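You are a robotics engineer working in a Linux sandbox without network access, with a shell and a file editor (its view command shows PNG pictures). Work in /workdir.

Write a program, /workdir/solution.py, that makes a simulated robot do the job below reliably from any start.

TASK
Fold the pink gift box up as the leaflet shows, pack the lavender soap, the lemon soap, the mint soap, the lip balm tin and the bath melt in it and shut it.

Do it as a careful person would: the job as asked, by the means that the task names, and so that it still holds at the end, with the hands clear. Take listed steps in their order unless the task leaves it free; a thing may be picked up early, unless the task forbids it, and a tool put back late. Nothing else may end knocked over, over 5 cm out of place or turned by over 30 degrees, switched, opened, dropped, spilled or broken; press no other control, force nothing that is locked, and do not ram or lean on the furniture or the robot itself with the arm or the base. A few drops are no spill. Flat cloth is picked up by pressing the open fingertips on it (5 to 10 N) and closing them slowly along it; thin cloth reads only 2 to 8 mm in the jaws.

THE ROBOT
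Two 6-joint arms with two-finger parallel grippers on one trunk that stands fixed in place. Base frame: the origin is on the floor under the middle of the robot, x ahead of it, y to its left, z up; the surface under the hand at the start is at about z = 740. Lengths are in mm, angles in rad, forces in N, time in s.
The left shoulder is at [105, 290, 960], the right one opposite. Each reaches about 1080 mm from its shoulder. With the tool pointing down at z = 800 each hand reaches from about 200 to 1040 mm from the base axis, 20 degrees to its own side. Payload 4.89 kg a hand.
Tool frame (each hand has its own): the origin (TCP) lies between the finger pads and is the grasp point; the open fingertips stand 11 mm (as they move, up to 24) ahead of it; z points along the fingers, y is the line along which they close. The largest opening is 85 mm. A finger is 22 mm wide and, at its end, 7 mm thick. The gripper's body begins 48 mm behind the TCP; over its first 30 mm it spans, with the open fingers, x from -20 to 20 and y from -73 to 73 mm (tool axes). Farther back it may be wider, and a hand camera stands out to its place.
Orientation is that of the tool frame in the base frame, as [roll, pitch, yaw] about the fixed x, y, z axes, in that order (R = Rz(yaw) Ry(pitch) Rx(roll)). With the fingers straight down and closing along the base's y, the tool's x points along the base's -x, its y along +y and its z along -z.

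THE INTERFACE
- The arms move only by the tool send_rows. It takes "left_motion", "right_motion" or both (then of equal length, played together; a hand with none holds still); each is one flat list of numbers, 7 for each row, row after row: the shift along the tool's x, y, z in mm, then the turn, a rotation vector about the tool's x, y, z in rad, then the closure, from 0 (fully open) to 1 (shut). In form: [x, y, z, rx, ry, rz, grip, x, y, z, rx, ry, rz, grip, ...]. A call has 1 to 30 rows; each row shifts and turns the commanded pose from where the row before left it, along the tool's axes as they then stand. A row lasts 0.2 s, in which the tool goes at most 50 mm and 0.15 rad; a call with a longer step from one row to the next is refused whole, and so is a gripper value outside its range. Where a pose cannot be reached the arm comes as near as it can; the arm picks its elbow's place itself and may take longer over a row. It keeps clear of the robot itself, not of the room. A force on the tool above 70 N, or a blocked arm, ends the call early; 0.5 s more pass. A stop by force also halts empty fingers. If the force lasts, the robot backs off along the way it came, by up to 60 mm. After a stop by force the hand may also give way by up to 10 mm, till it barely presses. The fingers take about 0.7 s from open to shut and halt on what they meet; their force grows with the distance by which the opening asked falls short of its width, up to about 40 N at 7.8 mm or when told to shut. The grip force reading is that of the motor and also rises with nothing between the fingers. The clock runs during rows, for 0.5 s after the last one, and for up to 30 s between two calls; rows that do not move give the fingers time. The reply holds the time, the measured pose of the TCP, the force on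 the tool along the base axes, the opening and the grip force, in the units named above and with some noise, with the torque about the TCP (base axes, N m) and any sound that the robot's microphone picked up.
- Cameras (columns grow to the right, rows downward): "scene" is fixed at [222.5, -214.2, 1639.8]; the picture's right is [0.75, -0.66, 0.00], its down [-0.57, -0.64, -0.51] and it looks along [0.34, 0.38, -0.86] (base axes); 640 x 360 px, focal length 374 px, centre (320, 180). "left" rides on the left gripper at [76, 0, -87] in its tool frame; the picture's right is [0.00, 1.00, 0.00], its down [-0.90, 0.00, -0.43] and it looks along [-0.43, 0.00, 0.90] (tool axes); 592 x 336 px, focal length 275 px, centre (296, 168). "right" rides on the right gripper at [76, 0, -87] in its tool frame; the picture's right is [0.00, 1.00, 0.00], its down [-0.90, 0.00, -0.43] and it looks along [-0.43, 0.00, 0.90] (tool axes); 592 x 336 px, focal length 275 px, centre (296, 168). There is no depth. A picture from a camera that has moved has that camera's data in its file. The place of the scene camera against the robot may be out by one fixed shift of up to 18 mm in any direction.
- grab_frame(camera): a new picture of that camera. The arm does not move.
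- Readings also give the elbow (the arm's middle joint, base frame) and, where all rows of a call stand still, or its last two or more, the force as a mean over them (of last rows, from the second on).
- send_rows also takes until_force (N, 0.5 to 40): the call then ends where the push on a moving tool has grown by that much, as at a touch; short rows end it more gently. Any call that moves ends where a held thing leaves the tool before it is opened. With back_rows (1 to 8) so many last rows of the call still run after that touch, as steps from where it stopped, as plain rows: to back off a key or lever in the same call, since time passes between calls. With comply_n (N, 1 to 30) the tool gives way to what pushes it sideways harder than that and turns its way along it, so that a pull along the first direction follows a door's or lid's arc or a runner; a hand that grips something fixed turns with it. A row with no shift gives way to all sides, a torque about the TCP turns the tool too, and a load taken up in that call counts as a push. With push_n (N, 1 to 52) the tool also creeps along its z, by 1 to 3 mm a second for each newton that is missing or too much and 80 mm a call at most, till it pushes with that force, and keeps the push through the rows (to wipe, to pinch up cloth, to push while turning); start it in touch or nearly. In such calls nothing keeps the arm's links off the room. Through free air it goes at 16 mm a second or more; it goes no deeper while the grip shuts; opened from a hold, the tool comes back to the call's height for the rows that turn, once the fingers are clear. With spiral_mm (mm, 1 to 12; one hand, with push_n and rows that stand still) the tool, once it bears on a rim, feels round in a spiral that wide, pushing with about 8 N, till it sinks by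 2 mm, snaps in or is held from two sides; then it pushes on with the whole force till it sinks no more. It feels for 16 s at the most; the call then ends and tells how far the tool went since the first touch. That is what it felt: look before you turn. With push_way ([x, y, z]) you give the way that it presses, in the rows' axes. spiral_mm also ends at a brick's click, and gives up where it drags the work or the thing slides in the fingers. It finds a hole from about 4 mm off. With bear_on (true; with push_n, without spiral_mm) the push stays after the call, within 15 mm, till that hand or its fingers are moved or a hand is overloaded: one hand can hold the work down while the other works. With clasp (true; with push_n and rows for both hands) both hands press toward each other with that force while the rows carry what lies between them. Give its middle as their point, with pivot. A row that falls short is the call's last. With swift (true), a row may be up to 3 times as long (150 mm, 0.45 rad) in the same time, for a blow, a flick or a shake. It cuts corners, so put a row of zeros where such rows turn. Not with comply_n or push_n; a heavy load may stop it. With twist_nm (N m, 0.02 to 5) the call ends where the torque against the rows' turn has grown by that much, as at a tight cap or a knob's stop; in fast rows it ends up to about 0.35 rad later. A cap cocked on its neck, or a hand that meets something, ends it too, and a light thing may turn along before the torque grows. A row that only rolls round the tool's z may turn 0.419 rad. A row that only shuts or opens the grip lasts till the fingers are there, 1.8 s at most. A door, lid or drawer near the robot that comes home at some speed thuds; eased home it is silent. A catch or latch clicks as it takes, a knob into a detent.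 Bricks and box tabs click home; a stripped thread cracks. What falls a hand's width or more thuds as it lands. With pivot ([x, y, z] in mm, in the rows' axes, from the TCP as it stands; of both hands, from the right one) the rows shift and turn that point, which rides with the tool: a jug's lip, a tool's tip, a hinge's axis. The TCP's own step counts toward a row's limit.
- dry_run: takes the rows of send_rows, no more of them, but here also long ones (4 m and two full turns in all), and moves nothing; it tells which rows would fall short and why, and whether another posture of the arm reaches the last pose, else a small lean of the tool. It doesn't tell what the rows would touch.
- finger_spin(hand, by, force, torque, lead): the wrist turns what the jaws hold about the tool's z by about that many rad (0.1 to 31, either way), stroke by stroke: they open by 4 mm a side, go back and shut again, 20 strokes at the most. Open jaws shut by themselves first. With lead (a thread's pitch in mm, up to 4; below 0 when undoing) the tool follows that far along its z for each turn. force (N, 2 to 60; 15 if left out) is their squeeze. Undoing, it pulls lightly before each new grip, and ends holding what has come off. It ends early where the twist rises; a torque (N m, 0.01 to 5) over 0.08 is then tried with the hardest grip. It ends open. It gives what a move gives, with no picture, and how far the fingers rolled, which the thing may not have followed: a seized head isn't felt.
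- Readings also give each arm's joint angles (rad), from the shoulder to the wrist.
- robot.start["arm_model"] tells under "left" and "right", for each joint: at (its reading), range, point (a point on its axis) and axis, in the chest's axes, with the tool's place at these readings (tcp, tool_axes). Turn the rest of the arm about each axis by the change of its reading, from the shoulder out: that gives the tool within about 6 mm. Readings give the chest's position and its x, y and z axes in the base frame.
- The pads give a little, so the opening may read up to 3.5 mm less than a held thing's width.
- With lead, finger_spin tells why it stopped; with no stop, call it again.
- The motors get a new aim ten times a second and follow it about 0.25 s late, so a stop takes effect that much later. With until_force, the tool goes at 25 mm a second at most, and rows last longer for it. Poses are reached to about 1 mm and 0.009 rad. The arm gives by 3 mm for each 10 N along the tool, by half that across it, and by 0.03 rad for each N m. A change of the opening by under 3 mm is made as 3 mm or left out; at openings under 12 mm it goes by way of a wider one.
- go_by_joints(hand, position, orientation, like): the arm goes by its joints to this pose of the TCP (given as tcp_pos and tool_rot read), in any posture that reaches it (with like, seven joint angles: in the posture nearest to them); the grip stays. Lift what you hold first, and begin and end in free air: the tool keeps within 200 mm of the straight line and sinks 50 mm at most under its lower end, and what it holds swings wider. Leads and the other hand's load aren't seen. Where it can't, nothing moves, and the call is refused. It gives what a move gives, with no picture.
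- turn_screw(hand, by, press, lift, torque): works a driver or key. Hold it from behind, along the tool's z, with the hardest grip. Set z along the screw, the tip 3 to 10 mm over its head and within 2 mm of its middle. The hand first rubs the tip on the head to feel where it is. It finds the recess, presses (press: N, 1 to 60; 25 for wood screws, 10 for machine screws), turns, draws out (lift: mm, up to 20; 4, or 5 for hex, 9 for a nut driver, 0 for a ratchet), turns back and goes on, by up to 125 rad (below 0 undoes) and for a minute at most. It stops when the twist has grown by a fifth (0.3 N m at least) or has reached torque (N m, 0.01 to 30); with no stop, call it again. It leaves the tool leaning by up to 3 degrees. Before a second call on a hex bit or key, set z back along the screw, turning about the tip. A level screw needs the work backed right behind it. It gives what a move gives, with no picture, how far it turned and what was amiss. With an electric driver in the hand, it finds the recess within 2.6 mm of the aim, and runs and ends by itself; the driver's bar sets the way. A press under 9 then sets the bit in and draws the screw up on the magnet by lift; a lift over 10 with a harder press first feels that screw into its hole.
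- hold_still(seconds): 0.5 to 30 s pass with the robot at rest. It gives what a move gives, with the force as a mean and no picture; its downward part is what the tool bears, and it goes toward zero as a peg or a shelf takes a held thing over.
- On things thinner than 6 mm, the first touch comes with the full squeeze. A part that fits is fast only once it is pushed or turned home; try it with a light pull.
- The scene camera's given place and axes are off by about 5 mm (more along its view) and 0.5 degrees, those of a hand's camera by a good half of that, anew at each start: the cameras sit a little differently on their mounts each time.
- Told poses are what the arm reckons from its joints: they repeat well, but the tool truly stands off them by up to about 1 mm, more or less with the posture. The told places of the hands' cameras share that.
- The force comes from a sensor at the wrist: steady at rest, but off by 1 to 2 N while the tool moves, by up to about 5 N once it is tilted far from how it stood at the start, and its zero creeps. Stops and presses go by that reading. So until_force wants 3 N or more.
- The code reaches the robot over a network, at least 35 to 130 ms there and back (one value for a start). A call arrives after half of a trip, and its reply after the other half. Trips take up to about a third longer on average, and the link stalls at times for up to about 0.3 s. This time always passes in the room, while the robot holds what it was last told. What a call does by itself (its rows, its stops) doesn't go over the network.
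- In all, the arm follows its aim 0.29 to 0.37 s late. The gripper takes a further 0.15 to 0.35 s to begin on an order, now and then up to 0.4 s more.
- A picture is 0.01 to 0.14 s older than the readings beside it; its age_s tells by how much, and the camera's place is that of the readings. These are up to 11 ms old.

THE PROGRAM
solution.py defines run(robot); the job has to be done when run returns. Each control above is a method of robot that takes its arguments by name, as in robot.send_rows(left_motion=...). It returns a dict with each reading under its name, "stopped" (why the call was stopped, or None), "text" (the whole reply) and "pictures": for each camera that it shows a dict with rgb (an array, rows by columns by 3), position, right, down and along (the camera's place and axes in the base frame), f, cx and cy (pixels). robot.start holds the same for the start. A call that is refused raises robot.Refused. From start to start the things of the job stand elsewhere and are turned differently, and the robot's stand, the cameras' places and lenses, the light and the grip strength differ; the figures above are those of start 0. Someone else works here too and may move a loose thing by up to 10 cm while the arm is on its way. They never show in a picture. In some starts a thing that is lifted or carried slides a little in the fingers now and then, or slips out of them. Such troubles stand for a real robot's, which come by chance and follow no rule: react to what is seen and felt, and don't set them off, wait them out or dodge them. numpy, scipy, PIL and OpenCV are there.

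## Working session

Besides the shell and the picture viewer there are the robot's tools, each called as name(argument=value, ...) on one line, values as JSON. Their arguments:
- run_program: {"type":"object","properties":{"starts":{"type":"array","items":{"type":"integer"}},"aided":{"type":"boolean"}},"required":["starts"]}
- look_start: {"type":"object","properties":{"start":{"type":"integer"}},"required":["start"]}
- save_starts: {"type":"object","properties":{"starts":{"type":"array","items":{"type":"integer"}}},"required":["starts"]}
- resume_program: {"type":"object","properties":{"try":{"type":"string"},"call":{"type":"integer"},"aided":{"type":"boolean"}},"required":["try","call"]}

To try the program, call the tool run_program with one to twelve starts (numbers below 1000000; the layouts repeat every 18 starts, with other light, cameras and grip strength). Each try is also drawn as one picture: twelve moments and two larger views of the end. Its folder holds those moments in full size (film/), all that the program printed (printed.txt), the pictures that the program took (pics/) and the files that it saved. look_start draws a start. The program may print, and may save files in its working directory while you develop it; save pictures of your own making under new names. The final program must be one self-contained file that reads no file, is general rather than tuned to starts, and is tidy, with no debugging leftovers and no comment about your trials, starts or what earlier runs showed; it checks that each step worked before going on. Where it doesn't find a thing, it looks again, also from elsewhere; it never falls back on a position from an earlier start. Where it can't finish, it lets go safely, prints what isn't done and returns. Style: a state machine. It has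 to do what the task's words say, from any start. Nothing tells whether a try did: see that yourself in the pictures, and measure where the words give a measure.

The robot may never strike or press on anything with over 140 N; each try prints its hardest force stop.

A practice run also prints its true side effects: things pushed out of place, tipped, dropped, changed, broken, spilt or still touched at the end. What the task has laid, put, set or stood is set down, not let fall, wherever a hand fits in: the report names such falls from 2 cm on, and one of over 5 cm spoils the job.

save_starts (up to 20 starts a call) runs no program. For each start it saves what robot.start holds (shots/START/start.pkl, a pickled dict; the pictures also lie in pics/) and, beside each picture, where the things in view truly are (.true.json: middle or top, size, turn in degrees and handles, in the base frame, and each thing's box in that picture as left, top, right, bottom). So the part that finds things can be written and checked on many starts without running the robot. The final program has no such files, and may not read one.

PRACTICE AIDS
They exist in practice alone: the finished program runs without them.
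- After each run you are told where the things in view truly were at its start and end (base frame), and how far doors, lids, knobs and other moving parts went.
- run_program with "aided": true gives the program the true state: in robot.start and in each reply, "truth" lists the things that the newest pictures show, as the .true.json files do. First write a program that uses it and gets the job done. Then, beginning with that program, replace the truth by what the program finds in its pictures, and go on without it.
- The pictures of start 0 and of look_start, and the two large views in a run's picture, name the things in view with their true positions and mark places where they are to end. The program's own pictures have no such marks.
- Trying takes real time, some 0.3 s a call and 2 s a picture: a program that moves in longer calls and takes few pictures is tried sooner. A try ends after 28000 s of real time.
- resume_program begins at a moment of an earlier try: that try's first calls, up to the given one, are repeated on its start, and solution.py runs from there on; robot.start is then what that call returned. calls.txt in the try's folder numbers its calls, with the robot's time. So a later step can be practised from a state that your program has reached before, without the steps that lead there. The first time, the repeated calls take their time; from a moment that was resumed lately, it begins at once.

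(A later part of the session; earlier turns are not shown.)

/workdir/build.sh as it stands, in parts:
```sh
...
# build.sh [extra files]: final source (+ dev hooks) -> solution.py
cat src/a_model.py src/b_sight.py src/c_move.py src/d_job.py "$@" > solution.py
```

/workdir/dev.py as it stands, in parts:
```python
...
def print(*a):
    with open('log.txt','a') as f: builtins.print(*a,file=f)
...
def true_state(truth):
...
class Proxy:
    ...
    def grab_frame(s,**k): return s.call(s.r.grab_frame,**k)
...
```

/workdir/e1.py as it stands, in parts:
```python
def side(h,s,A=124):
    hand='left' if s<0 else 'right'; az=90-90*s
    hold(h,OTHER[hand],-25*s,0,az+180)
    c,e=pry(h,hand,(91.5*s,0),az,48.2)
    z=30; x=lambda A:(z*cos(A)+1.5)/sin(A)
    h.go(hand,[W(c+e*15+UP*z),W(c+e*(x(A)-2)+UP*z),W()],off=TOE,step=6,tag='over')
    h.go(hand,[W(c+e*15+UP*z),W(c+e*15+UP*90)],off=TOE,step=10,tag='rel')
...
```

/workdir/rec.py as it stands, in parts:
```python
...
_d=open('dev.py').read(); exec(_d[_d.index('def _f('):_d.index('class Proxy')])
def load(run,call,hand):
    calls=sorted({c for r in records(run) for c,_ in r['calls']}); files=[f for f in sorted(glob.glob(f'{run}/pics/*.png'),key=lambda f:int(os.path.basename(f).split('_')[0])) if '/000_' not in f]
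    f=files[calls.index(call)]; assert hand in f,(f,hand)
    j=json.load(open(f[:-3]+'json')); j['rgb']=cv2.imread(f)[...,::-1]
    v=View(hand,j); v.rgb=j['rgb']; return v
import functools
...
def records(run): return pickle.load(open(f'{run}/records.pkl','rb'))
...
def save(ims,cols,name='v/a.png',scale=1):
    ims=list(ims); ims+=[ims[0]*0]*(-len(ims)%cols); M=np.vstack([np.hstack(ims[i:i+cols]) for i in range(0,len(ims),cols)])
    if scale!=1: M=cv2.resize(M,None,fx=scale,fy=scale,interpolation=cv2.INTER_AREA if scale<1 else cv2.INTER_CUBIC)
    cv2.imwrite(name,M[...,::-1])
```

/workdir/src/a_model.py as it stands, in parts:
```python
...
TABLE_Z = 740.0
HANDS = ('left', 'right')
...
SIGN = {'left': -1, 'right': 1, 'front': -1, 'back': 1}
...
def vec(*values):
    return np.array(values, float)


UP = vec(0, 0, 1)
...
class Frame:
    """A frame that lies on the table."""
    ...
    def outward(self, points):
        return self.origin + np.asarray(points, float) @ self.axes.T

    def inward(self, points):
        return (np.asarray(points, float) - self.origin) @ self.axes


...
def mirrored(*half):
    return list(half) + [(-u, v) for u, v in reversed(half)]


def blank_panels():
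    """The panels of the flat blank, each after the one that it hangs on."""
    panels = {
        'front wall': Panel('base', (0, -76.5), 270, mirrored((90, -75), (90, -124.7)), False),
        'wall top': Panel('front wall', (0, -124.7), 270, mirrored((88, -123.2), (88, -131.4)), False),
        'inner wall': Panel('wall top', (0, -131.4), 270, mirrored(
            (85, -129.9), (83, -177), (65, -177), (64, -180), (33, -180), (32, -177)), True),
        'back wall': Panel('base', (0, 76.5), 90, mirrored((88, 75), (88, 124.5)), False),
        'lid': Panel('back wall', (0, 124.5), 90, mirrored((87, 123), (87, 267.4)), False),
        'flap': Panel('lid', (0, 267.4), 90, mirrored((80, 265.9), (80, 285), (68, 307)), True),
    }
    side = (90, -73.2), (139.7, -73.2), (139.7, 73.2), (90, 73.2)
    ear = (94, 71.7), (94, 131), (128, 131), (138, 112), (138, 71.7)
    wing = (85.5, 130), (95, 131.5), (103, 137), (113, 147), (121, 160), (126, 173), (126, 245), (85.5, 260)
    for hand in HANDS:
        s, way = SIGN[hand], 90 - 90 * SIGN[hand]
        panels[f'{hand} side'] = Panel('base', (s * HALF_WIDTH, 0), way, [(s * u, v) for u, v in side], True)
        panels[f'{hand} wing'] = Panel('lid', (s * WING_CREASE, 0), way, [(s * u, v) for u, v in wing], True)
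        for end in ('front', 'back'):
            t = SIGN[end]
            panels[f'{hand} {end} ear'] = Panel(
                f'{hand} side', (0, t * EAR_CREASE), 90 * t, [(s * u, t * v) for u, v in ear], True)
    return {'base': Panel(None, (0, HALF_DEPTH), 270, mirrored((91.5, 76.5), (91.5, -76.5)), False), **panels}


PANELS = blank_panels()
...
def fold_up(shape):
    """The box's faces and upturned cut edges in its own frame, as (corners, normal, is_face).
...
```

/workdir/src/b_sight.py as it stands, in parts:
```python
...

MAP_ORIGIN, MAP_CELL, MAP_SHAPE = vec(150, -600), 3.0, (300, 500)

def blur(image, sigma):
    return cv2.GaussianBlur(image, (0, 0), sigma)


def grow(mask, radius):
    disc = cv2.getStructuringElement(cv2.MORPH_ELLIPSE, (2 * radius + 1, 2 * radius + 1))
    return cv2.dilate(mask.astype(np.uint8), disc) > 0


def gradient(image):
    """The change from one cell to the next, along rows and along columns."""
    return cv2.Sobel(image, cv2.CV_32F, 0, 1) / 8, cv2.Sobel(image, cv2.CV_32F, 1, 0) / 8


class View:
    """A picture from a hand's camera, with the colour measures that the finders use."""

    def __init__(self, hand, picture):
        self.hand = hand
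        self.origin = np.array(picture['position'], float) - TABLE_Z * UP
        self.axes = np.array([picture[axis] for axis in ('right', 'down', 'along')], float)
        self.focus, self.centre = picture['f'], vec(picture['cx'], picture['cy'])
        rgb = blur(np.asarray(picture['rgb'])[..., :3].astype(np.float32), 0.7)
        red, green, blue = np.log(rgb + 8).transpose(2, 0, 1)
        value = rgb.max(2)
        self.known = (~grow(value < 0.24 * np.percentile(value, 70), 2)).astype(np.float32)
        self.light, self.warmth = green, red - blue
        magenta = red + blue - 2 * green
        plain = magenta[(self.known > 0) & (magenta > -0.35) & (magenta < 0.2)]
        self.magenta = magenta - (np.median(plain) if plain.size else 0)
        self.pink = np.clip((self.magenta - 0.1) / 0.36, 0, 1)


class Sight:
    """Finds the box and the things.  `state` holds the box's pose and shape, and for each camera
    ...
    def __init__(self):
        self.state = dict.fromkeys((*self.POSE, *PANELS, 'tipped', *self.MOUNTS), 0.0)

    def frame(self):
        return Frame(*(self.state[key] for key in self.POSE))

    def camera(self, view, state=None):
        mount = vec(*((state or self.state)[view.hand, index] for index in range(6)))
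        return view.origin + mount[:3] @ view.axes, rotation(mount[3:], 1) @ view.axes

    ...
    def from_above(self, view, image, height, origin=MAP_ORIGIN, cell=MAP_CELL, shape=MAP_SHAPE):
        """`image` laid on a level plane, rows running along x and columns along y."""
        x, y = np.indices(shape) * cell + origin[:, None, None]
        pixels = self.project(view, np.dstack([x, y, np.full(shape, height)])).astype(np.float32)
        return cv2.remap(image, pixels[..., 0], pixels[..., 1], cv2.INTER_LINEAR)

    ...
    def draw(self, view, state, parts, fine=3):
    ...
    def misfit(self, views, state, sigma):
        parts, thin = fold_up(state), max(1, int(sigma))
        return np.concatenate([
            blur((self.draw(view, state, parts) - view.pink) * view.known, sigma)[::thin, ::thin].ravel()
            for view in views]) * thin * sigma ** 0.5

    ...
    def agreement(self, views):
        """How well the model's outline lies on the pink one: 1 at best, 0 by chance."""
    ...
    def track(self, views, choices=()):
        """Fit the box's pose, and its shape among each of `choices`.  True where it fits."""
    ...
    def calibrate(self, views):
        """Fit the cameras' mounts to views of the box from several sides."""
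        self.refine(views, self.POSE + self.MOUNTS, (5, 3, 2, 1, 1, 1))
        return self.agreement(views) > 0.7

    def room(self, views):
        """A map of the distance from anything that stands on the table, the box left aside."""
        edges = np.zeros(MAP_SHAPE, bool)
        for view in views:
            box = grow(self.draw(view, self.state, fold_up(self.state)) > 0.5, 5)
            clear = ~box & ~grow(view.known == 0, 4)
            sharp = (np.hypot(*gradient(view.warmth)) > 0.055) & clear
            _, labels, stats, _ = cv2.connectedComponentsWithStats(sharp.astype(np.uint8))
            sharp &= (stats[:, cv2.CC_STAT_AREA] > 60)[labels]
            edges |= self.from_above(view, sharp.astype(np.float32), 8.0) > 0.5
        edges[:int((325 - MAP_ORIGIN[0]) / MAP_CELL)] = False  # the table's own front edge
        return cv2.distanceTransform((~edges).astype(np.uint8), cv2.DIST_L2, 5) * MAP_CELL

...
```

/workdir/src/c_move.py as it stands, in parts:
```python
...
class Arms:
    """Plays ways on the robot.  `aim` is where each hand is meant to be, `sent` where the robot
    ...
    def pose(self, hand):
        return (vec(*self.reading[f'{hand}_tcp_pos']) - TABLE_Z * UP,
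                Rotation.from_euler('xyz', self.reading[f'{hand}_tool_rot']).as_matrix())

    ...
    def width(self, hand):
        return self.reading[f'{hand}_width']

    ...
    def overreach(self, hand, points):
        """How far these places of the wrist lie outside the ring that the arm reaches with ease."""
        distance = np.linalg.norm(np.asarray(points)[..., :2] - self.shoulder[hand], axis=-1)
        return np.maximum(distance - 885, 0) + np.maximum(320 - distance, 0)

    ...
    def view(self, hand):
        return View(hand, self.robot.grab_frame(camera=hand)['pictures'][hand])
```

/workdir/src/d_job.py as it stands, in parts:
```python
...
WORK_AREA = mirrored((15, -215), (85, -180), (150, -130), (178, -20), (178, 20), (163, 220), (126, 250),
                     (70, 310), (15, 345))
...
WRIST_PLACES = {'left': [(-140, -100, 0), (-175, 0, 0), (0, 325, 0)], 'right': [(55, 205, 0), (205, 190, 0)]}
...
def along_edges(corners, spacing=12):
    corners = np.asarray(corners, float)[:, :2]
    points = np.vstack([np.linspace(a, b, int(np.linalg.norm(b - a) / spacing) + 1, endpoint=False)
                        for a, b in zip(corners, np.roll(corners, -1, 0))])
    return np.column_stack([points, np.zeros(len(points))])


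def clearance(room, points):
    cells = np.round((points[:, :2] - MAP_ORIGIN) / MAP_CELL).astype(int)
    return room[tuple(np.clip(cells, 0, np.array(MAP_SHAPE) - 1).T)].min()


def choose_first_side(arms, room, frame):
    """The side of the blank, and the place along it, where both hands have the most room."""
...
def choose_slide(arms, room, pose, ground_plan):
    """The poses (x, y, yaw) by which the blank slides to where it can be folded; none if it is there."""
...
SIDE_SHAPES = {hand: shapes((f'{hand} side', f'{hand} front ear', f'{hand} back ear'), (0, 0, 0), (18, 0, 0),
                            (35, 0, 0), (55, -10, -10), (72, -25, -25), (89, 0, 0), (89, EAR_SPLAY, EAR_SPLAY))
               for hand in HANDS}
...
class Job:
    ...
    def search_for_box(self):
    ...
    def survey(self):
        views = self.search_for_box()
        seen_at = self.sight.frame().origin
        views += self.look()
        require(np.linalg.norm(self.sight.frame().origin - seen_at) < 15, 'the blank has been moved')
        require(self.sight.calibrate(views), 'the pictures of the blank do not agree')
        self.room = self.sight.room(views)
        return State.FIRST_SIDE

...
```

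View /workdir/v/a.png

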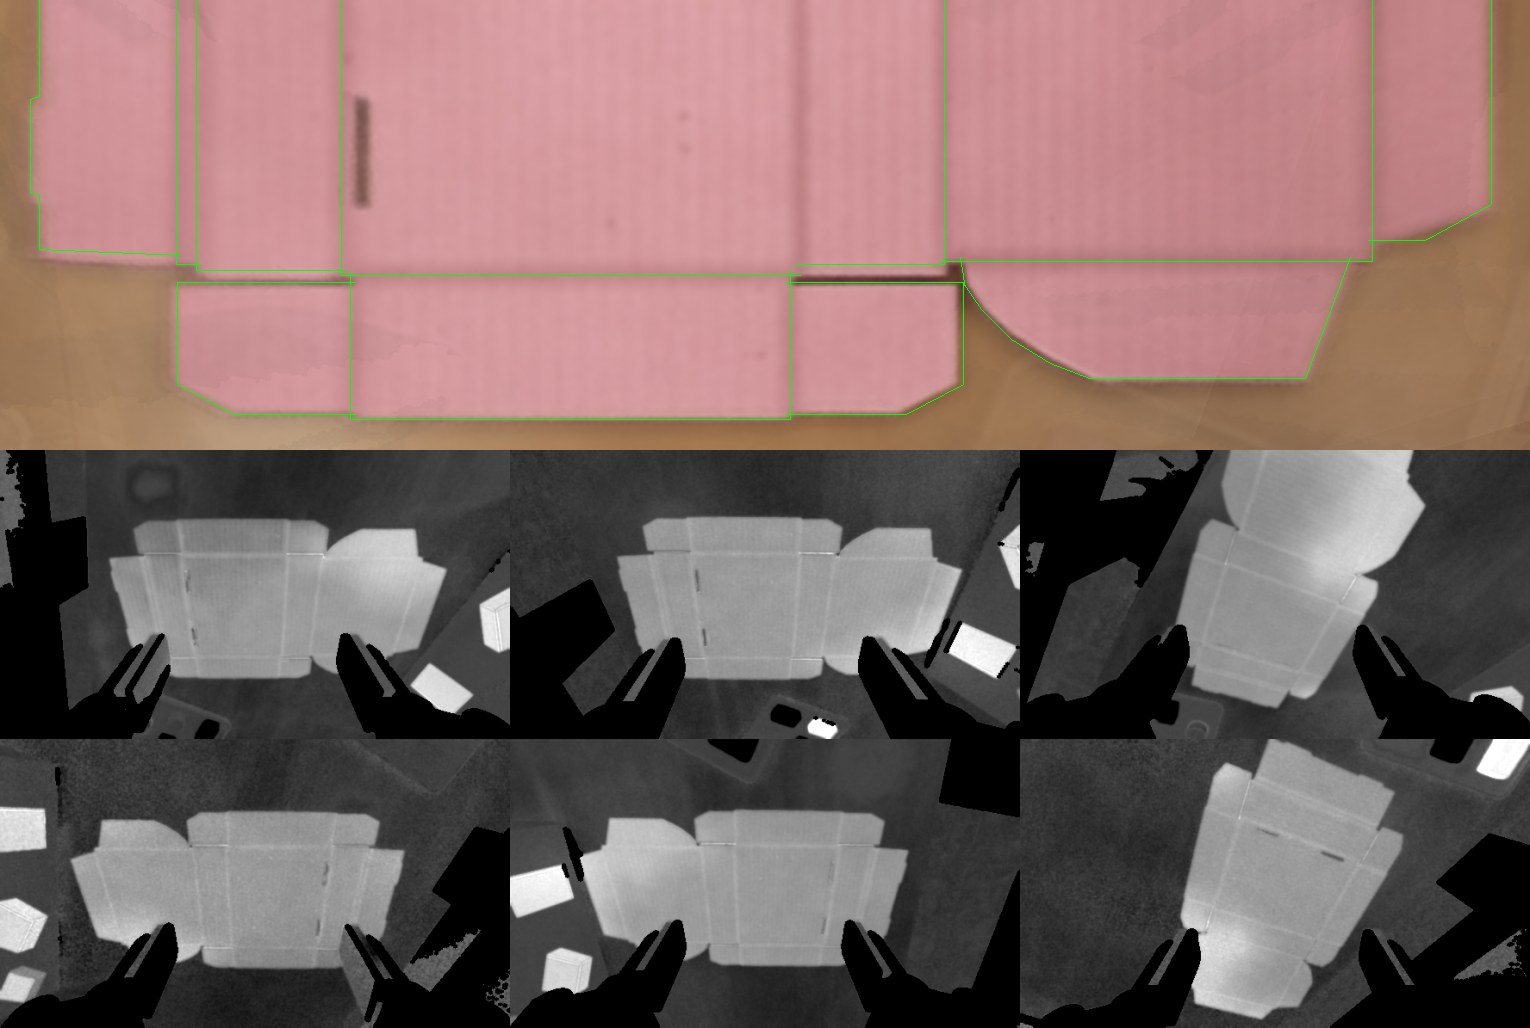

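```bash
cd /workdir && python3 - <<'E'
p='src/a_model.py'; s=open(p).read()
s=s.replace("mirrored((90, -75), (90, -124.7))","mirrored((91.5, -75), (91.5, -124.7))").replace("mirrored((88, -123.2), (88, -131.4))","mirrored((91.5, -123.2), (91.5, -131.4))")
s=s.replace("(85, -129.9), (83, -177), (65, -177), (64, -180), (33, -180), (32, -177)","(88.5, -129.9), (86.5, -177), (65, -177), (64, -180), (33, -180), (32, -177)")
s=s.replace("mirrored((88, 75), (88, 124.5))","mirrored((91.5, 75), (91.5, 124.5))").replace("mirrored((87, 123), (87, 267.4))","mirrored((88, 123), (88, 267.4))")
s=s.replace("mirrored((80, 265.9), (80, 285), (68, 307))","mirrored((82, 265.9), (80, 280), (68, 307))")
s=s.replace("ear = (94, 71.7), (94, 131), (128, 131), (138, 112), (138, 71.7)","ear = (92, 71.7), (92, 130.5), (128, 130.5), (138, 112), (138, 71.7)")
s=s.replace("wing = (85.5, 130), (95, 131.5), (103, 137), (113, 147), (121, 160), (126, 173), (126, 245), (85.5, 260)","wing = (85.5, 131), (95, 132.5), (103, 138), (112, 147), (120, 160), (126, 175), (126, 245), (85.5, 260)")
open(p,'w').write(s)
p='src/b_sight.py'; s=open(p).read()
s=s.replace("""        self.pink = np.clip((self.magenta - 0.1) / 0.36, 0, 1)
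""","""        # Glare pales the card, so its edge is set halfway between the colours on either side.
        card, rest = self.level(self.magenta > 0.2, 0.45), self.level(self.magenta < 0.2, 0.0)
        self.pink = np.clip(0.5 + (self.magenta - (card + rest) / 2) / (0.7 * (card - rest)), 0, 1)

    def level(self, mask, usual):
        \"\"\"The mean magenta of the mask's inside near each pixel.\"\"\"
        weight = self.known * ~grow(~mask, 2)
        return (blur(weight * np.clip(self.magenta, -0.15, 0.8), 5) + 0.01 * usual) / (blur(weight, 5) + 0.01)
""")
s=s.replace("""            for view in views]) * thin * sigma ** 0.5""","""            for view in views]) * thin * sigma ** 0.5 * GAIN""")
s=s.replace("MAP_ORIGIN, MAP_CELL, MAP_SHAPE =","GAIN = 1.0\nMAP_ORIGIN, MAP_CELL, MAP_SHAPE =")
open(p,'w').write(s)
E
cat > t2.py <<'E'
exec(open('rec.py').read())
def err(S,r):
    T=true_state(r['truth'])[0]; e=Frame(T['x'],T['y'],T['yaw']).inward((S.state['x'],S.state['y'],0)); return [e[0],e[1],(S.state['yaw']-T['yaw']+180)%360-180]
G=list(map(float,sys.argv[1:]))
for g in G:
    E=[];M=[];A=[]
    for s in (0,1,3,5,6,7,8,9,11,13,16,17):
        run=f'runs/026_start{s}'; R=records(run); r=R[2]; S=Sight(); S.state.update(r['before'])
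        V=[load(run,*c) for c in r['calls']]; GAIN=g
        if g: S.calibrate(V)
        M.append([S.state[k] for k in S.MOUNTS]); GAIN=1.0; A.append(S.agreement(V))
        for r in R[3:]:
            S.state.update({k:v for k,v in r['before'].items() if k not in S.MOUNTS}); V=[load(run,*c) for c in r['calls']]; S.track(V,r['choices']); E.append(err(S,r)); A.append(S.agreement(V))
    E=np.array(E); np.set_printoptions(precision=2,suppress=True,linewidth=200)
    print(g,'rms',np.sqrt((E**2).mean(0)),'max',abs(E).max(0),'mean',E.mean(0),'agree %.2f %.2f'%(min(A),np.mean(A)),'\n  mount mean',np.mean(M,0),'\n  sd',np.std(M,0),flush=True)
E
(python3 t2.py 0 1 > /tmp/a.txt & python3 t2.py 0.3 0.1 > /tmp/b.txt; wait); cat /tmp/a.txt /tmp/b.txt
```

```text
0.0 rms [1.96 2.15 0.25] max [4.24 4.95 0.5 ] mean [0.06 0.22 0.09] agree 0.55 0.72 
  mount mean [0. 0. 0. 0. 0. 0. 0. 0. 0. 0. 0. 0.] 
  sd [0. 0. 0. 0. 0. 0. 0. 0. 0. 0. 0. 0.]
1.0 rms [0.84 1.86 0.17] max [1.6  3.95 0.35] mean [ 0.24 -1.55  0.06] agree 0.83 0.87 
  mount mean [ 2.76  1.34  0.83  0.04  0.61  0.01  2.3   1.69  0.04 -0.18  0.13  0.21] 
  sd [1.98 2.16 4.17 0.23 0.32 0.17 1.5  2.21 2.73 0.28 0.22 0.24]
0.3 rms [0.99 1.69 0.18] max [1.87 3.67 0.28] mean [ 0.28 -1.41  0.1 ] agree 0.84 0.88 
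  mount mean [ 1.44  0.96  0.73  0.09  0.44  0.02  1.29  0.87  0.26 -0.06  0.03  0.19] 
  sd [1.5  1.53 4.03 0.16 0.24 0.1  1.13 1.49 2.44 0.15 0.17 0.18]
0.1 rms [1.13 1.44 0.19] max [2.46 2.86 0.35] mean [ 0.27 -1.16  0.11] agree 0.84 0.87 
  mount mean [-0.36  1.04  0.74  0.07  0.18  0.03  0.61  0.4   0.18  0.   -0.02  0.1 ] 
  sd [1.23 1.12 3.14 0.1  0.15 0.04 1.04 1.29 1.89 0.11 0.11 0.09]
```

```bash
cd /workdir && cat > t3.py <<'E'
exec(open('rec.py').read())
P0={k:p for k,p in PANELS.items()}
G=dict.fromkeys('front flap fear bear side wingu wing0 wing1 inneru flapu cx cy k1 f'.split(),0.0); steps=dict.fromkeys(G,1.0); steps.update(k1=.005,f=.003,cx=.5,cy=.5)
def apply(G):
    for k,p in P0.items():
        o=np.array(p.outline,float); u,v=o.T; s=np.sign(u)
        if k=='inner wall': v[v<-170]-=G['front']; u[abs(u)>80]+=G['inneru']*s[abs(u)>80]
        if k=='flap': v[v>300]+=G['flap']; u+=G['flapu']*s
        if 'front ear' in k: v[v<-100]-=G['fear']
        if 'back ear' in k: v[v>100]+=G['bear']
        if 'ear' in k or 'side' in k: u[abs(u)>120]+=G['side']*s[abs(u)>120]
        if 'wing' in k: u[abs(u)>115]+=G['wingu']*s[abs(u)>115]; v[v<200]+=G['wing0']; v[v>200]+=G['wing1']
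        PANELS[k]=p._replace(outline=o.tolist())
    def project(self,view,points,state=None):
        origin,axes=self.camera(view,state); seen=(points-origin)@axes.T; x=seen[...,:2]/np.maximum(seen[...,2:],20)
        return view.centre-.5+vec(G['cx'],G['cy'])+view.focus*x*(1+G['f']+G['k1']*(x**2).sum(-1,keepdims=True))
    Sight.project=project
D=[]
for s in (0,1,3,5,6,7,8,9,11,13,16,17):
    run=f'runs/026_start{s}'; r=records(run)[2]; S=Sight(); S.state.update(true_state(r['truth'])[0]); D.append((S,[load(run,*c) for c in r['calls']],dict(S.state)))
GAIN=.3
K=Sight.MOUNTS+Sight.POSE; sp=np.array([2.5]*3+[.25]*3+[2.5]*3+[.25]*3+[.3,.3,.1]); stp=np.array(([.5]*3+[.08]*3)*2+[.5,.5,.15])
for it,sig in enumerate((3,2,1,1,1)):
    H=np.diag([1/(4*steps[g])**2 for g in G]); b=H@np.array(list(G.values())); loc=[]
    for S,V,S0 in D:
        apply(G); m=S.misfit(V,S.state,sig); A=np.array([(S.misfit(V,{**S.state,k:S.state[k]+d},sig)-m)/d for k,d in zip(K,stp)],np.float32); B=[]
        for g in G: apply({**G,g:G[g]+steps[g]*.7}); B.append((S.misfit(V,S.state,sig)-m)/steps[g]/.7)
        B=np.array(B,np.float32); x=np.array([S.state[k]-S0[k] for k in K]); Haa=A@A.T+np.diag(sp**-2.); ba=A@m+x/sp**2; Hab=A@B.T
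        H=H+B@B.T-Hab.T@np.linalg.solve(Haa,Hab); b=b+B@m-Hab.T@np.linalg.solve(Haa,ba); loc.append((Haa,Hab,ba))
    dg=-np.linalg.solve(H,b)
    for (S,V,S0),(Haa,Hab,ba) in zip(D,loc):
        for k,d in zip(K,-np.linalg.solve(Haa,ba+Hab@dg)): S.state[k]+=d
    G={g:G[g]+d for g,d in zip(G,dg)}; print({g:round(float(v),3 if g in('k1','f') else 1) for g,v in G.items()},flush=True)
apply(G); np.set_printoptions(precision=2,suppress=True,linewidth=200); M=np.array([[S.state[k] for k in Sight.MOUNTS] for S,_,_ in D]); print(M.mean(0),M.std(0),np.mean([S.agreement(V) for S,V,_ in D]))
E
time python3 t3.py
```

```text
{'front': 1.3, 'flap': 1.3, 'fear': 2.4, 'bear': -0.5, 'side': 0.4, 'wingu': 1.3, 'wing0': -1.0, 'wing1': 1.1, 'inneru': 0.3, 'flapu': 0.9, 'cx': 0.5, 'cy': 0.3, 'k1': -0.001, 'f': -0.002}
{'front': 1.7, 'flap': 1.6, 'fear': 2.9, 'bear': -0.7, 'side': 0.6, 'wingu': 1.6, 'wing0': -1.2, 'wing1': 1.8, 'inneru': 0.5, 'flapu': 1.2, 'cx': 0.6, 'cy': 0.4, 'k1': -0.001, 'f': -0.003}
{'front': 1.9, 'flap': 1.7, 'fear': 3.3, 'bear': -0.7, 'side': 0.6, 'wingu': 1.7, 'wing0': -1.1, 'wing1': 1.9, 'inneru': 0.6, 'flapu': 1.2, 'cx': 0.9, 'cy': 0.6, 'k1': -0.001, 'f': -0.003}
{'front': 2.0, 'flap': 1.7, 'fear': 3.4, 'bear': -0.8, 'side': 0.6, 'wingu': 1.7, 'wing0': -1.2, 'wing1': 1.9, 'inneru': 0.6, 'flapu': 1.2, 'cx': 1.1, 'cy': 1.0, 'k1': -0.0, 'f': -0.004}
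{'front': 2.0, 'flap': 1.7, 'fear': 3.4, 'bear': -0.8, 'side': 0.6, 'wingu': 1.7, 'wing0': -1.2, 'wing1': 2.0, 'inneru': 0.6, 'flapu': 1.2, 'cx': 1.2, 'cy': 1.2, 'k1': -0.0, 'f': -0.004}
[ 1.23  1.5  -0.93  0.22  0.14  0.    1.98  1.38 -0.88  0.08  0.03  0.07] [1.83 1.89 3.87 0.13 0.19 0.2  1.14 1.57 2.59 0.14 0.12 0.19] 0.9123847506252428
real	0m40.106s
user	0m46.617s
sys	0m6.208s
```

```bash
cd /workdir && python3 - <<'E'
p='src/a_model.py'; s=open(p).read()
s=s.replace("(88.5, -129.9), (86.5, -177), (65, -177), (64, -180), (33, -180), (32, -177)","(89, -129.9), (87, -178), (65, -178), (64, -181.5), (33, -181.5), (32, -178)")
s=s.replace("mirrored((82, 265.9), (80, 280), (68, 307))","mirrored((83, 265.9), (81, 280), (69, 307.5))")
s=s.replace("    ear = (92, 71.7), (92, 130.5), (128, 130.5), (138, 112), (138, 71.7)\n","")
s=s.replace("wing = (85.5, 131), (95, 132.5), (103, 138), (112, 147), (120, 160), (126, 175), (126, 245), (85.5, 260)","wing = (85.5, 129.5), (95, 131), (103, 136.5), (112, 145.5), (121, 158), (127, 173), (127, 246), (85.5, 261)")
s=s.replace("""        for end in ('front', 'back'):
            t = SIGN[end]
""","""        for end, tip in (('front', 133.5), ('back', 129.5)):
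            t, ear = SIGN[end], ((92, 71.7), (92, tip), (128, tip), (138, tip - 19), (138, 71.7))
""")
open(p,'w').write(s)
E
(python3 t2.py 1 0.15 > /tmp/a.txt & python3 t2.py 0.3 > /tmp/b.txt; wait); cat /tmp/a.txt /tmp/b.txt
python3 - <<'E'
exec(open('rec.py').read())
ims=[]; os.makedirs('rooms',exist_ok=True)
for s in (0,1,3,5,6,7,8,9,11,13,16,17):
    run=f'runs/026_start{s}'; R=records(run); r=R[2]; S=Sight(); S.state.update(r['before'])
    V=[load(run,*c) for c in r['calls']]; GAIN=.3; S.calibrate(V); room=S.room(V); np.save(f'rooms/{s}.npy',room)
    top=np.maximum(*[S.from_above(v,v.rgb,3.) for v in V[:2]]); top[room==0]=(0,255,0)
    ims.append(top[::-1,::-1][30:,60:420])
save(ims,4)
E
```

```text
1.0 rms [0.85 1.03 0.22] max [2.   2.7  0.38] mean [ 0.34 -0.39  0.1 ] agree 0.83 0.89 
  mount mean [ 2.01  1.22 -0.57  0.06  0.46  0.07  2.21  1.19 -1.04 -0.11  0.19  0.16] 
  sd [1.6  2.   4.11 0.21 0.29 0.17 1.54 1.6  2.67 0.17 0.17 0.22]
0.15 rms [0.91 0.92 0.22] max [1.92 2.55 0.42] mean [ 0.28 -0.22  0.13] agree 0.84 0.89 
  mount mean [-0.09  1.11 -0.46  0.06  0.19  0.07  0.75  0.41 -0.61  0.    0.03  0.13] 
  sd [1.57 1.33 3.62 0.11 0.15 0.07 1.09 1.45 2.18 0.12 0.12 0.12]
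0.3 rms [0.92 0.91 0.24] max [2.19 2.51 0.44] mean [ 0.29 -0.27  0.16] agree 0.84 0.89 
  mount mean [ 0.91  1.08 -0.57  0.07  0.31  0.12  1.3   0.54 -0.75 -0.01  0.08  0.18] 
  sd [1.39 1.54 4.01 0.14 0.21 0.11 1.38 1.46 2.58 0.16 0.15 0.17]
```

View /workdir/v/a.png

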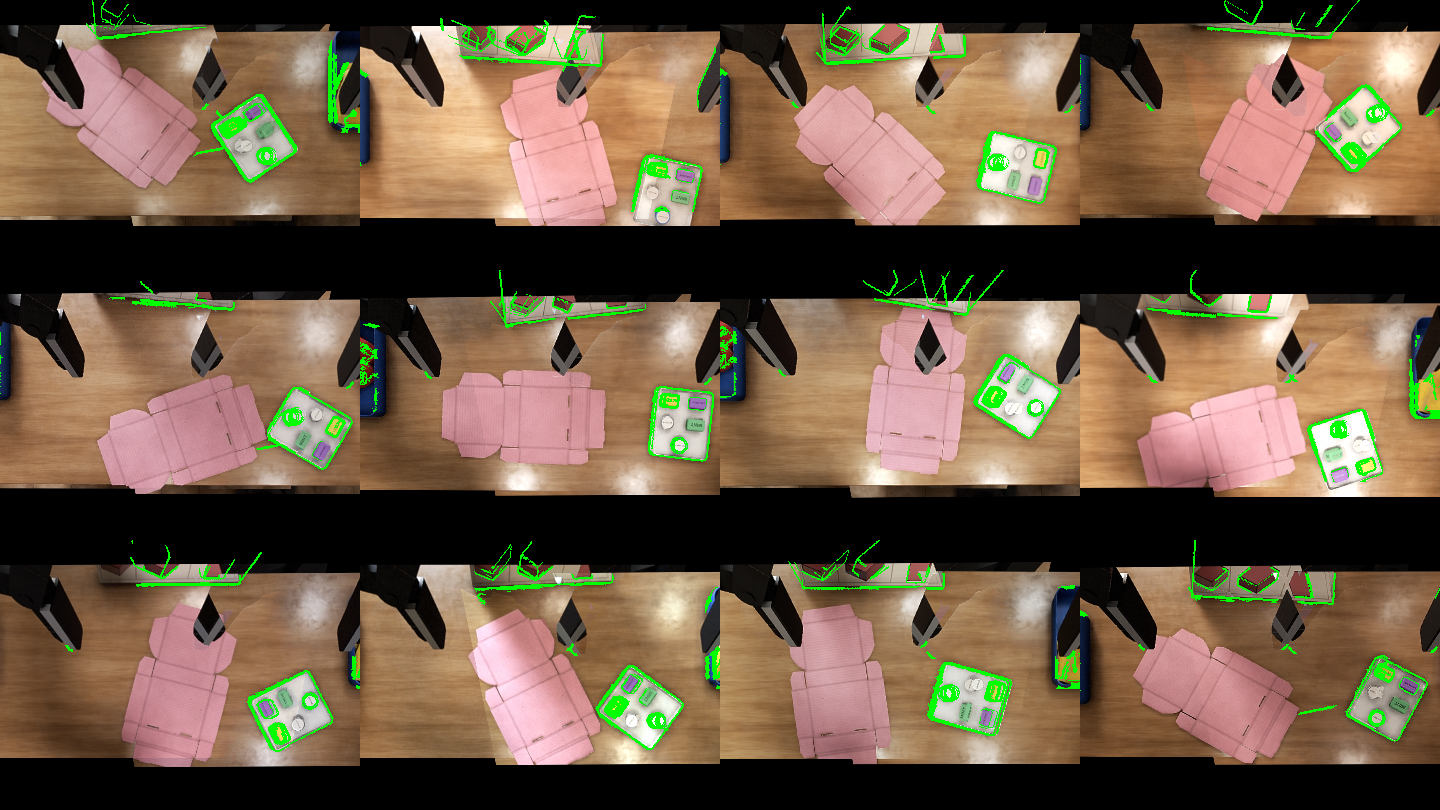

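```bash
cd /workdir && python3 - <<'E'
p='src/b_sight.py'; s=open(p).read()
s=s.replace('''    def __init__(self, hand, picture):
        self.hand = hand
''','''    def __init__(self, hand, picture, fingers):
        self.hand = hand
''')
s=s.replace('''        self.known = (~grow(value < 0.24 * np.percentile(value, 70), 2)).astype(np.float32)
''','''        self.known = (~grow(value < 0.24 * np.percentile(value, 70), 2)).astype(np.float32)
        for corners in fingers:
            seen = (corners - self.origin) @ self.axes.T
            hull = cv2.convexHull(np.int32(self.centre + self.focus * seen[:, :2] / seen[:, 2:]))
            cv2.fillConvexPoly(self.known, hull, 0)
''')
s=s.replace("GAIN = 1.0\n","").replace(" * sigma ** 0.5 * GAIN"," * sigma ** 0.5 / 4")
open(p,'w').write(s)
p='src/c_move.py'; s=open(p).read()
s=s.replace('''        return View(hand, self.robot.grab_frame(camera=hand)['pictures'][hand])
''','''        position, axes = self.pose(hand)
        finger = np.array([(x, self.width(hand) / 2 + y, z) for x in (-15, 15)
                           for y, z in ((-4, 16), (12, 16), (-4, -35), (35, -35))])
        fingers = [position + (finger * (1, side, 1)) @ axes.T for side in (-1, 1)]
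        return View(hand, self.robot.grab_frame(camera=hand)['pictures'][hand], fingers)
''')
open(p,'w').write(s)
s=open('rec.py').read()
s=s.replace("v=View(hand,j); v.rgb","v=mkview(hand,j); v.rgb")
s=s.replace("def load(","""def mkview(hand,j,w=85):
    C=np.array([j['right'],j['down'],j['along']]); Ct=np.array([[0,1,0],[-.902,0,-.431],[-.431,0,.902]]); axes=C.T@Ct; position=np.array(j['position'])-TABLE_Z*UP-axes@(76,0,-87)
    finger=np.array([(x,w/2+y,z) for x in(-15,15) for y,z in((-4,16),(12,16),(-4,-35),(35,-35))])
    return View(hand,j,[position+(finger*(1,s,1))@axes.T for s in(-1,1)])
def load(""")
open('rec.py','w').write(s)
E
python3 - <<'E'
exec(open('rec.py').read())
ims=[]
for s in (17,0):
    run=f'runs/026_start{s}'; R=records(run); r=R[2]; S=Sight(); S.state.update(r['after'])
    for c in r['calls'][2:]:
        v=load(run,*c); im=v.rgb.copy(); im[(np.hypot(*gradient(v.warmth))>.055)&(v.known>0)]=(0,255,0); k=v.known>0; im[k&grow(~k,1)]=(0,128,255); ims.append(im)
save(ims,2)
E
```

```text
(no output)
```

View /workdir/v/a.png

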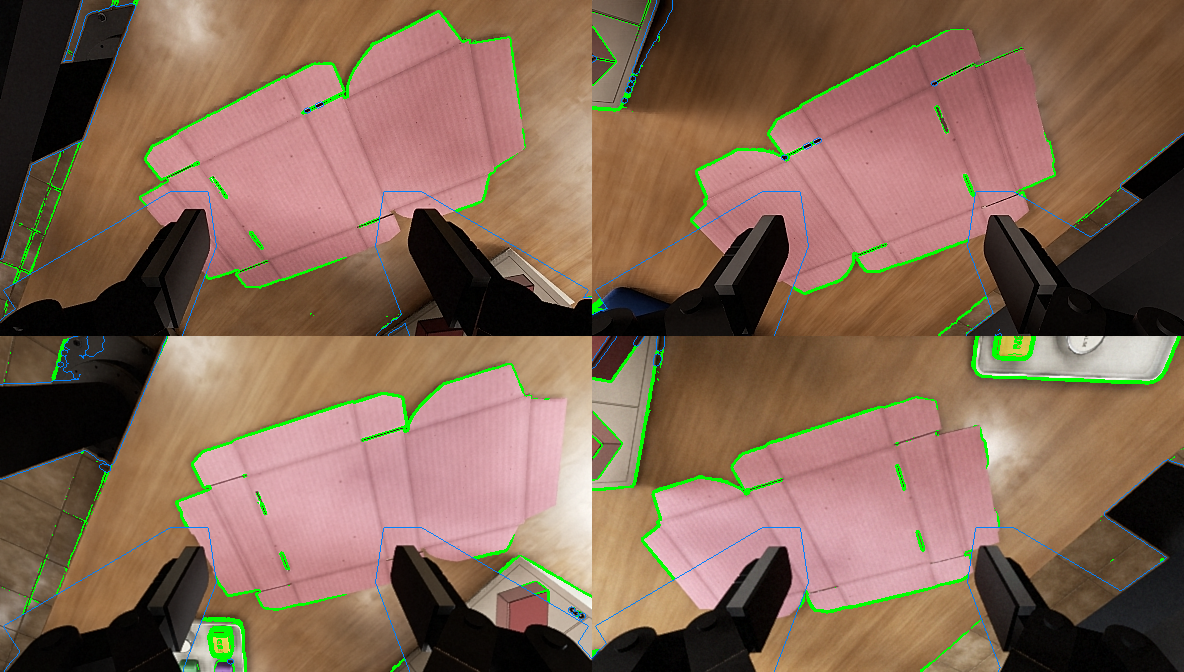

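```bash
cd /workdir && sed -i 's/for x in (-15, 15)$/for x in (-13, 13)/; s/for y, z in ((-4, 16), (12, 16), (-4, -35), (35, -35))/for y, z in ((-2, 13), (10, 13), (-2, -30), (22, -30))/' src/c_move.py && sed -i 's/for x in(-15,15) for y,z in((-4,16),(12,16),(-4,-35),(35,-35))/for x in(-13,13) for y,z in((-2,13),(10,13),(-2,-30),(22,-30))/' rec.py && python3 - <<'E'
exec(open('rec.py').read())
ims=[]
for s in (17,0,6):
    run=f'runs/026_start{s}'; R=records(run); r=R[2]; S=Sight(); S.state.update(r['before']); V=[load(run,*c) for c in r['calls']]; S.calibrate(V)
    for v in V:
        top=S.from_above(v,v.rgb,3.); top[S.room([v])==0]=(0,255,0); ims.append(top[::-1,::-1][30:,60:420])
save(ims,4,scale=.85)
E
```

```text
(no output)
```

View /workdir/v/a.png

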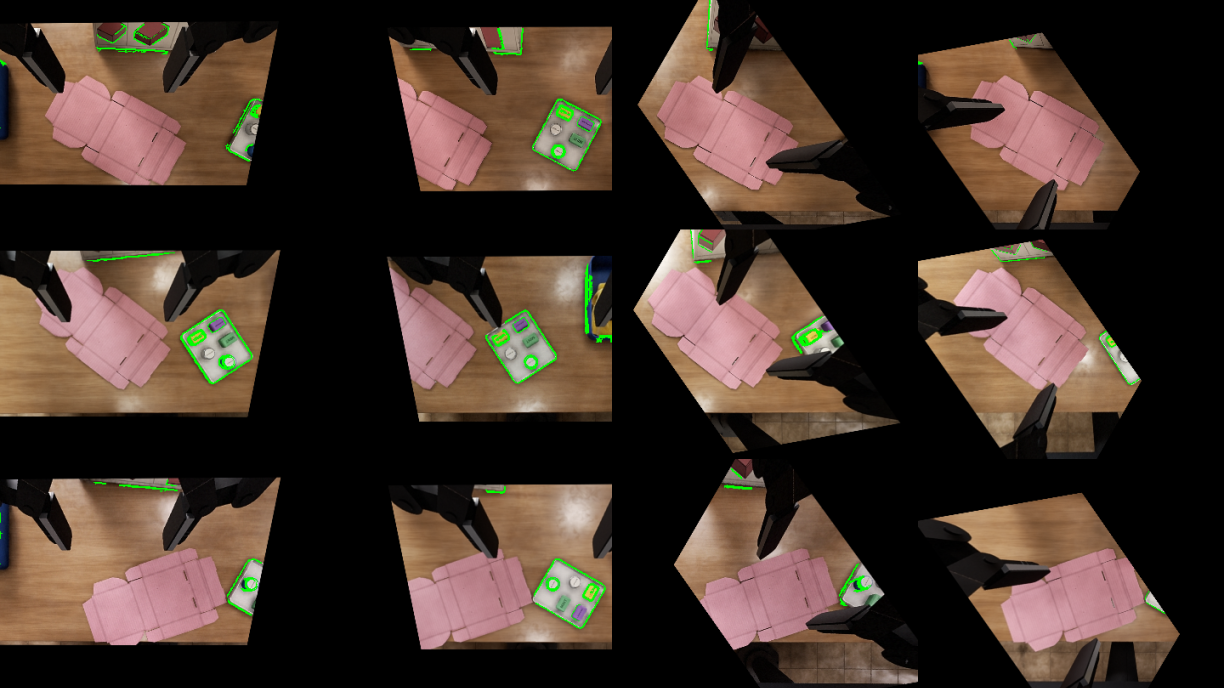

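```bash
cd /workdir && python3 - <<'E'
p='src/b_sight.py'; s=open(p).read()
s=s.replace("""            box = grow(self.draw(view, self.state, fold_up(self.state)) > 0.5, 5)
            clear = ~box & ~grow(view.known == 0, 4)
            sharp = (np.hypot(*gradient(view.warmth)) > 0.055) & clear
""","""            sharp = (np.hypot(*gradient(view.warmth)) > 0.055) & ~grow((view.pink > 0.5) | (view.known == 0), 4)
""")
s=s.replace("anything that stands on the table, the box left aside.","anything on the table that is not pink.")
open(p,'w').write(s)
p='src/d_job.py'; s=open(p).read()
s=s.replace("""        views = self.search_for_box()
        seen_at""","""        first_views = [self.arms.view(hand) for hand in HANDS]
        views = self.search_for_box()
        seen_at""").replace("self.sight.room(views)","self.sight.room(first_views + views)")
open(p,'w').write(s)
E
cat > t4.py <<'E'
exec(open('rec.py').read())
class R_: start=pickle.load(open('shots/2/start.pkl','rb'))
A=Arms(R_); ims=[]
for s in (0,1,3,5,6,7,8,9,11,13,16,17):
    run=f'runs/026_start{s}'; R=records(run); r=R[2]; S=Sight(); S.state.update(r['before'])
    V=[load(run,*c) for c in r['calls']]; S.calibrate(V); st=pickle.load(open(f'shots/{s}/start.pkl','rb'))
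    room=S.room(V+[mkview(h,st['pictures'][h]) for h in HANDS]); np.save(f'rooms/{s}.npy',room)
    top=np.maximum(*[S.from_above(v,v.rgb,3.) for v in V[:2]]); top[room==0]=(0,255,0)
    hand,v=choose_first_side(A,room,S.frame()); S.state.update(SIDE_SHAPES[hand][-1]); pose=vec(*(S.state[k] for k in S.POSE))
    plan=np.vstack([along_edges(c) for c,_,f in fold_up(S.state) if f]); t=time.time(); steps=choose_slide(A,room,pose,plan); g=steps[-1] if steps else pose
    P=Frame(*g).outward(along_edges(WORK_AREA)); cv2.polylines(top,[np.int32((P[:,:2]-MAP_ORIGIN)[:,::-1]/MAP_CELL)],True,(0,0,255),1)
    print(s,hand,v,pose.round(),g.round(),len(steps),'free %.0f'%clearance(room,P),'strain',[int(A.overreach(h,Frame(*g).outward(WRIST_PLACES[h])).max()) for h in HANDS],'%.1fs'%(time.time()-t))
    ims.append(top[::-1,::-1][30:,60:420])
save(ims,4)
E
python3 t4.py
```

```text
0 left -25 [576. 308. -38.] [ 465.  315. -100.] 22 free 39 strain [0, 0] 0.1s
1 left 0 [439. 110. -74.] [450. 120. -55.] 8 free 27 strain [0, 0] 0.2s
3 right 50 [442. 227. -44.] [465. 150. -55.] 6 free 9 strain [0, 0] 0.1s
5 left 0 [ 491.  185. -117.] [465. 240. -95.] 8 free 46 strain [0, 0] 0.1s
6 right 0 [477. 114.  19.] [465. 150. -80.] 34 free 48 strain [0, 0] 0.1s
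7 right 0 [516. 164.  -2.] [450. 135. -55.] 18 free 48 strain [0, 0] 0.1s
8 left 0 [532. 132. -96.] [480. 165. -70.] 10 free 43 strain [0, 0] 0.1s
9 right -25 [454. 233.  14.] [ 450.  330. -100.] 40 free 27 strain [0, 0] 0.1s
11 left 0 [ 453.  192. -104.] [ 450.  195. -100.] 2 free 27 strain [0, 0] 0.1s
13 right 0 [446. 171. -64.] [ 450.  225. -100.] 14 free 19 strain [1, 0] 0.1s
16 left 0 [452. 357. -82.] [ 450.  330. -100.] 6 free 18 strain [0, 0] 0.1s
17 right 50 [464. 258. -29.] [465. 150. -55.] 10 free 15 strain [0, 0] 0.1s
```

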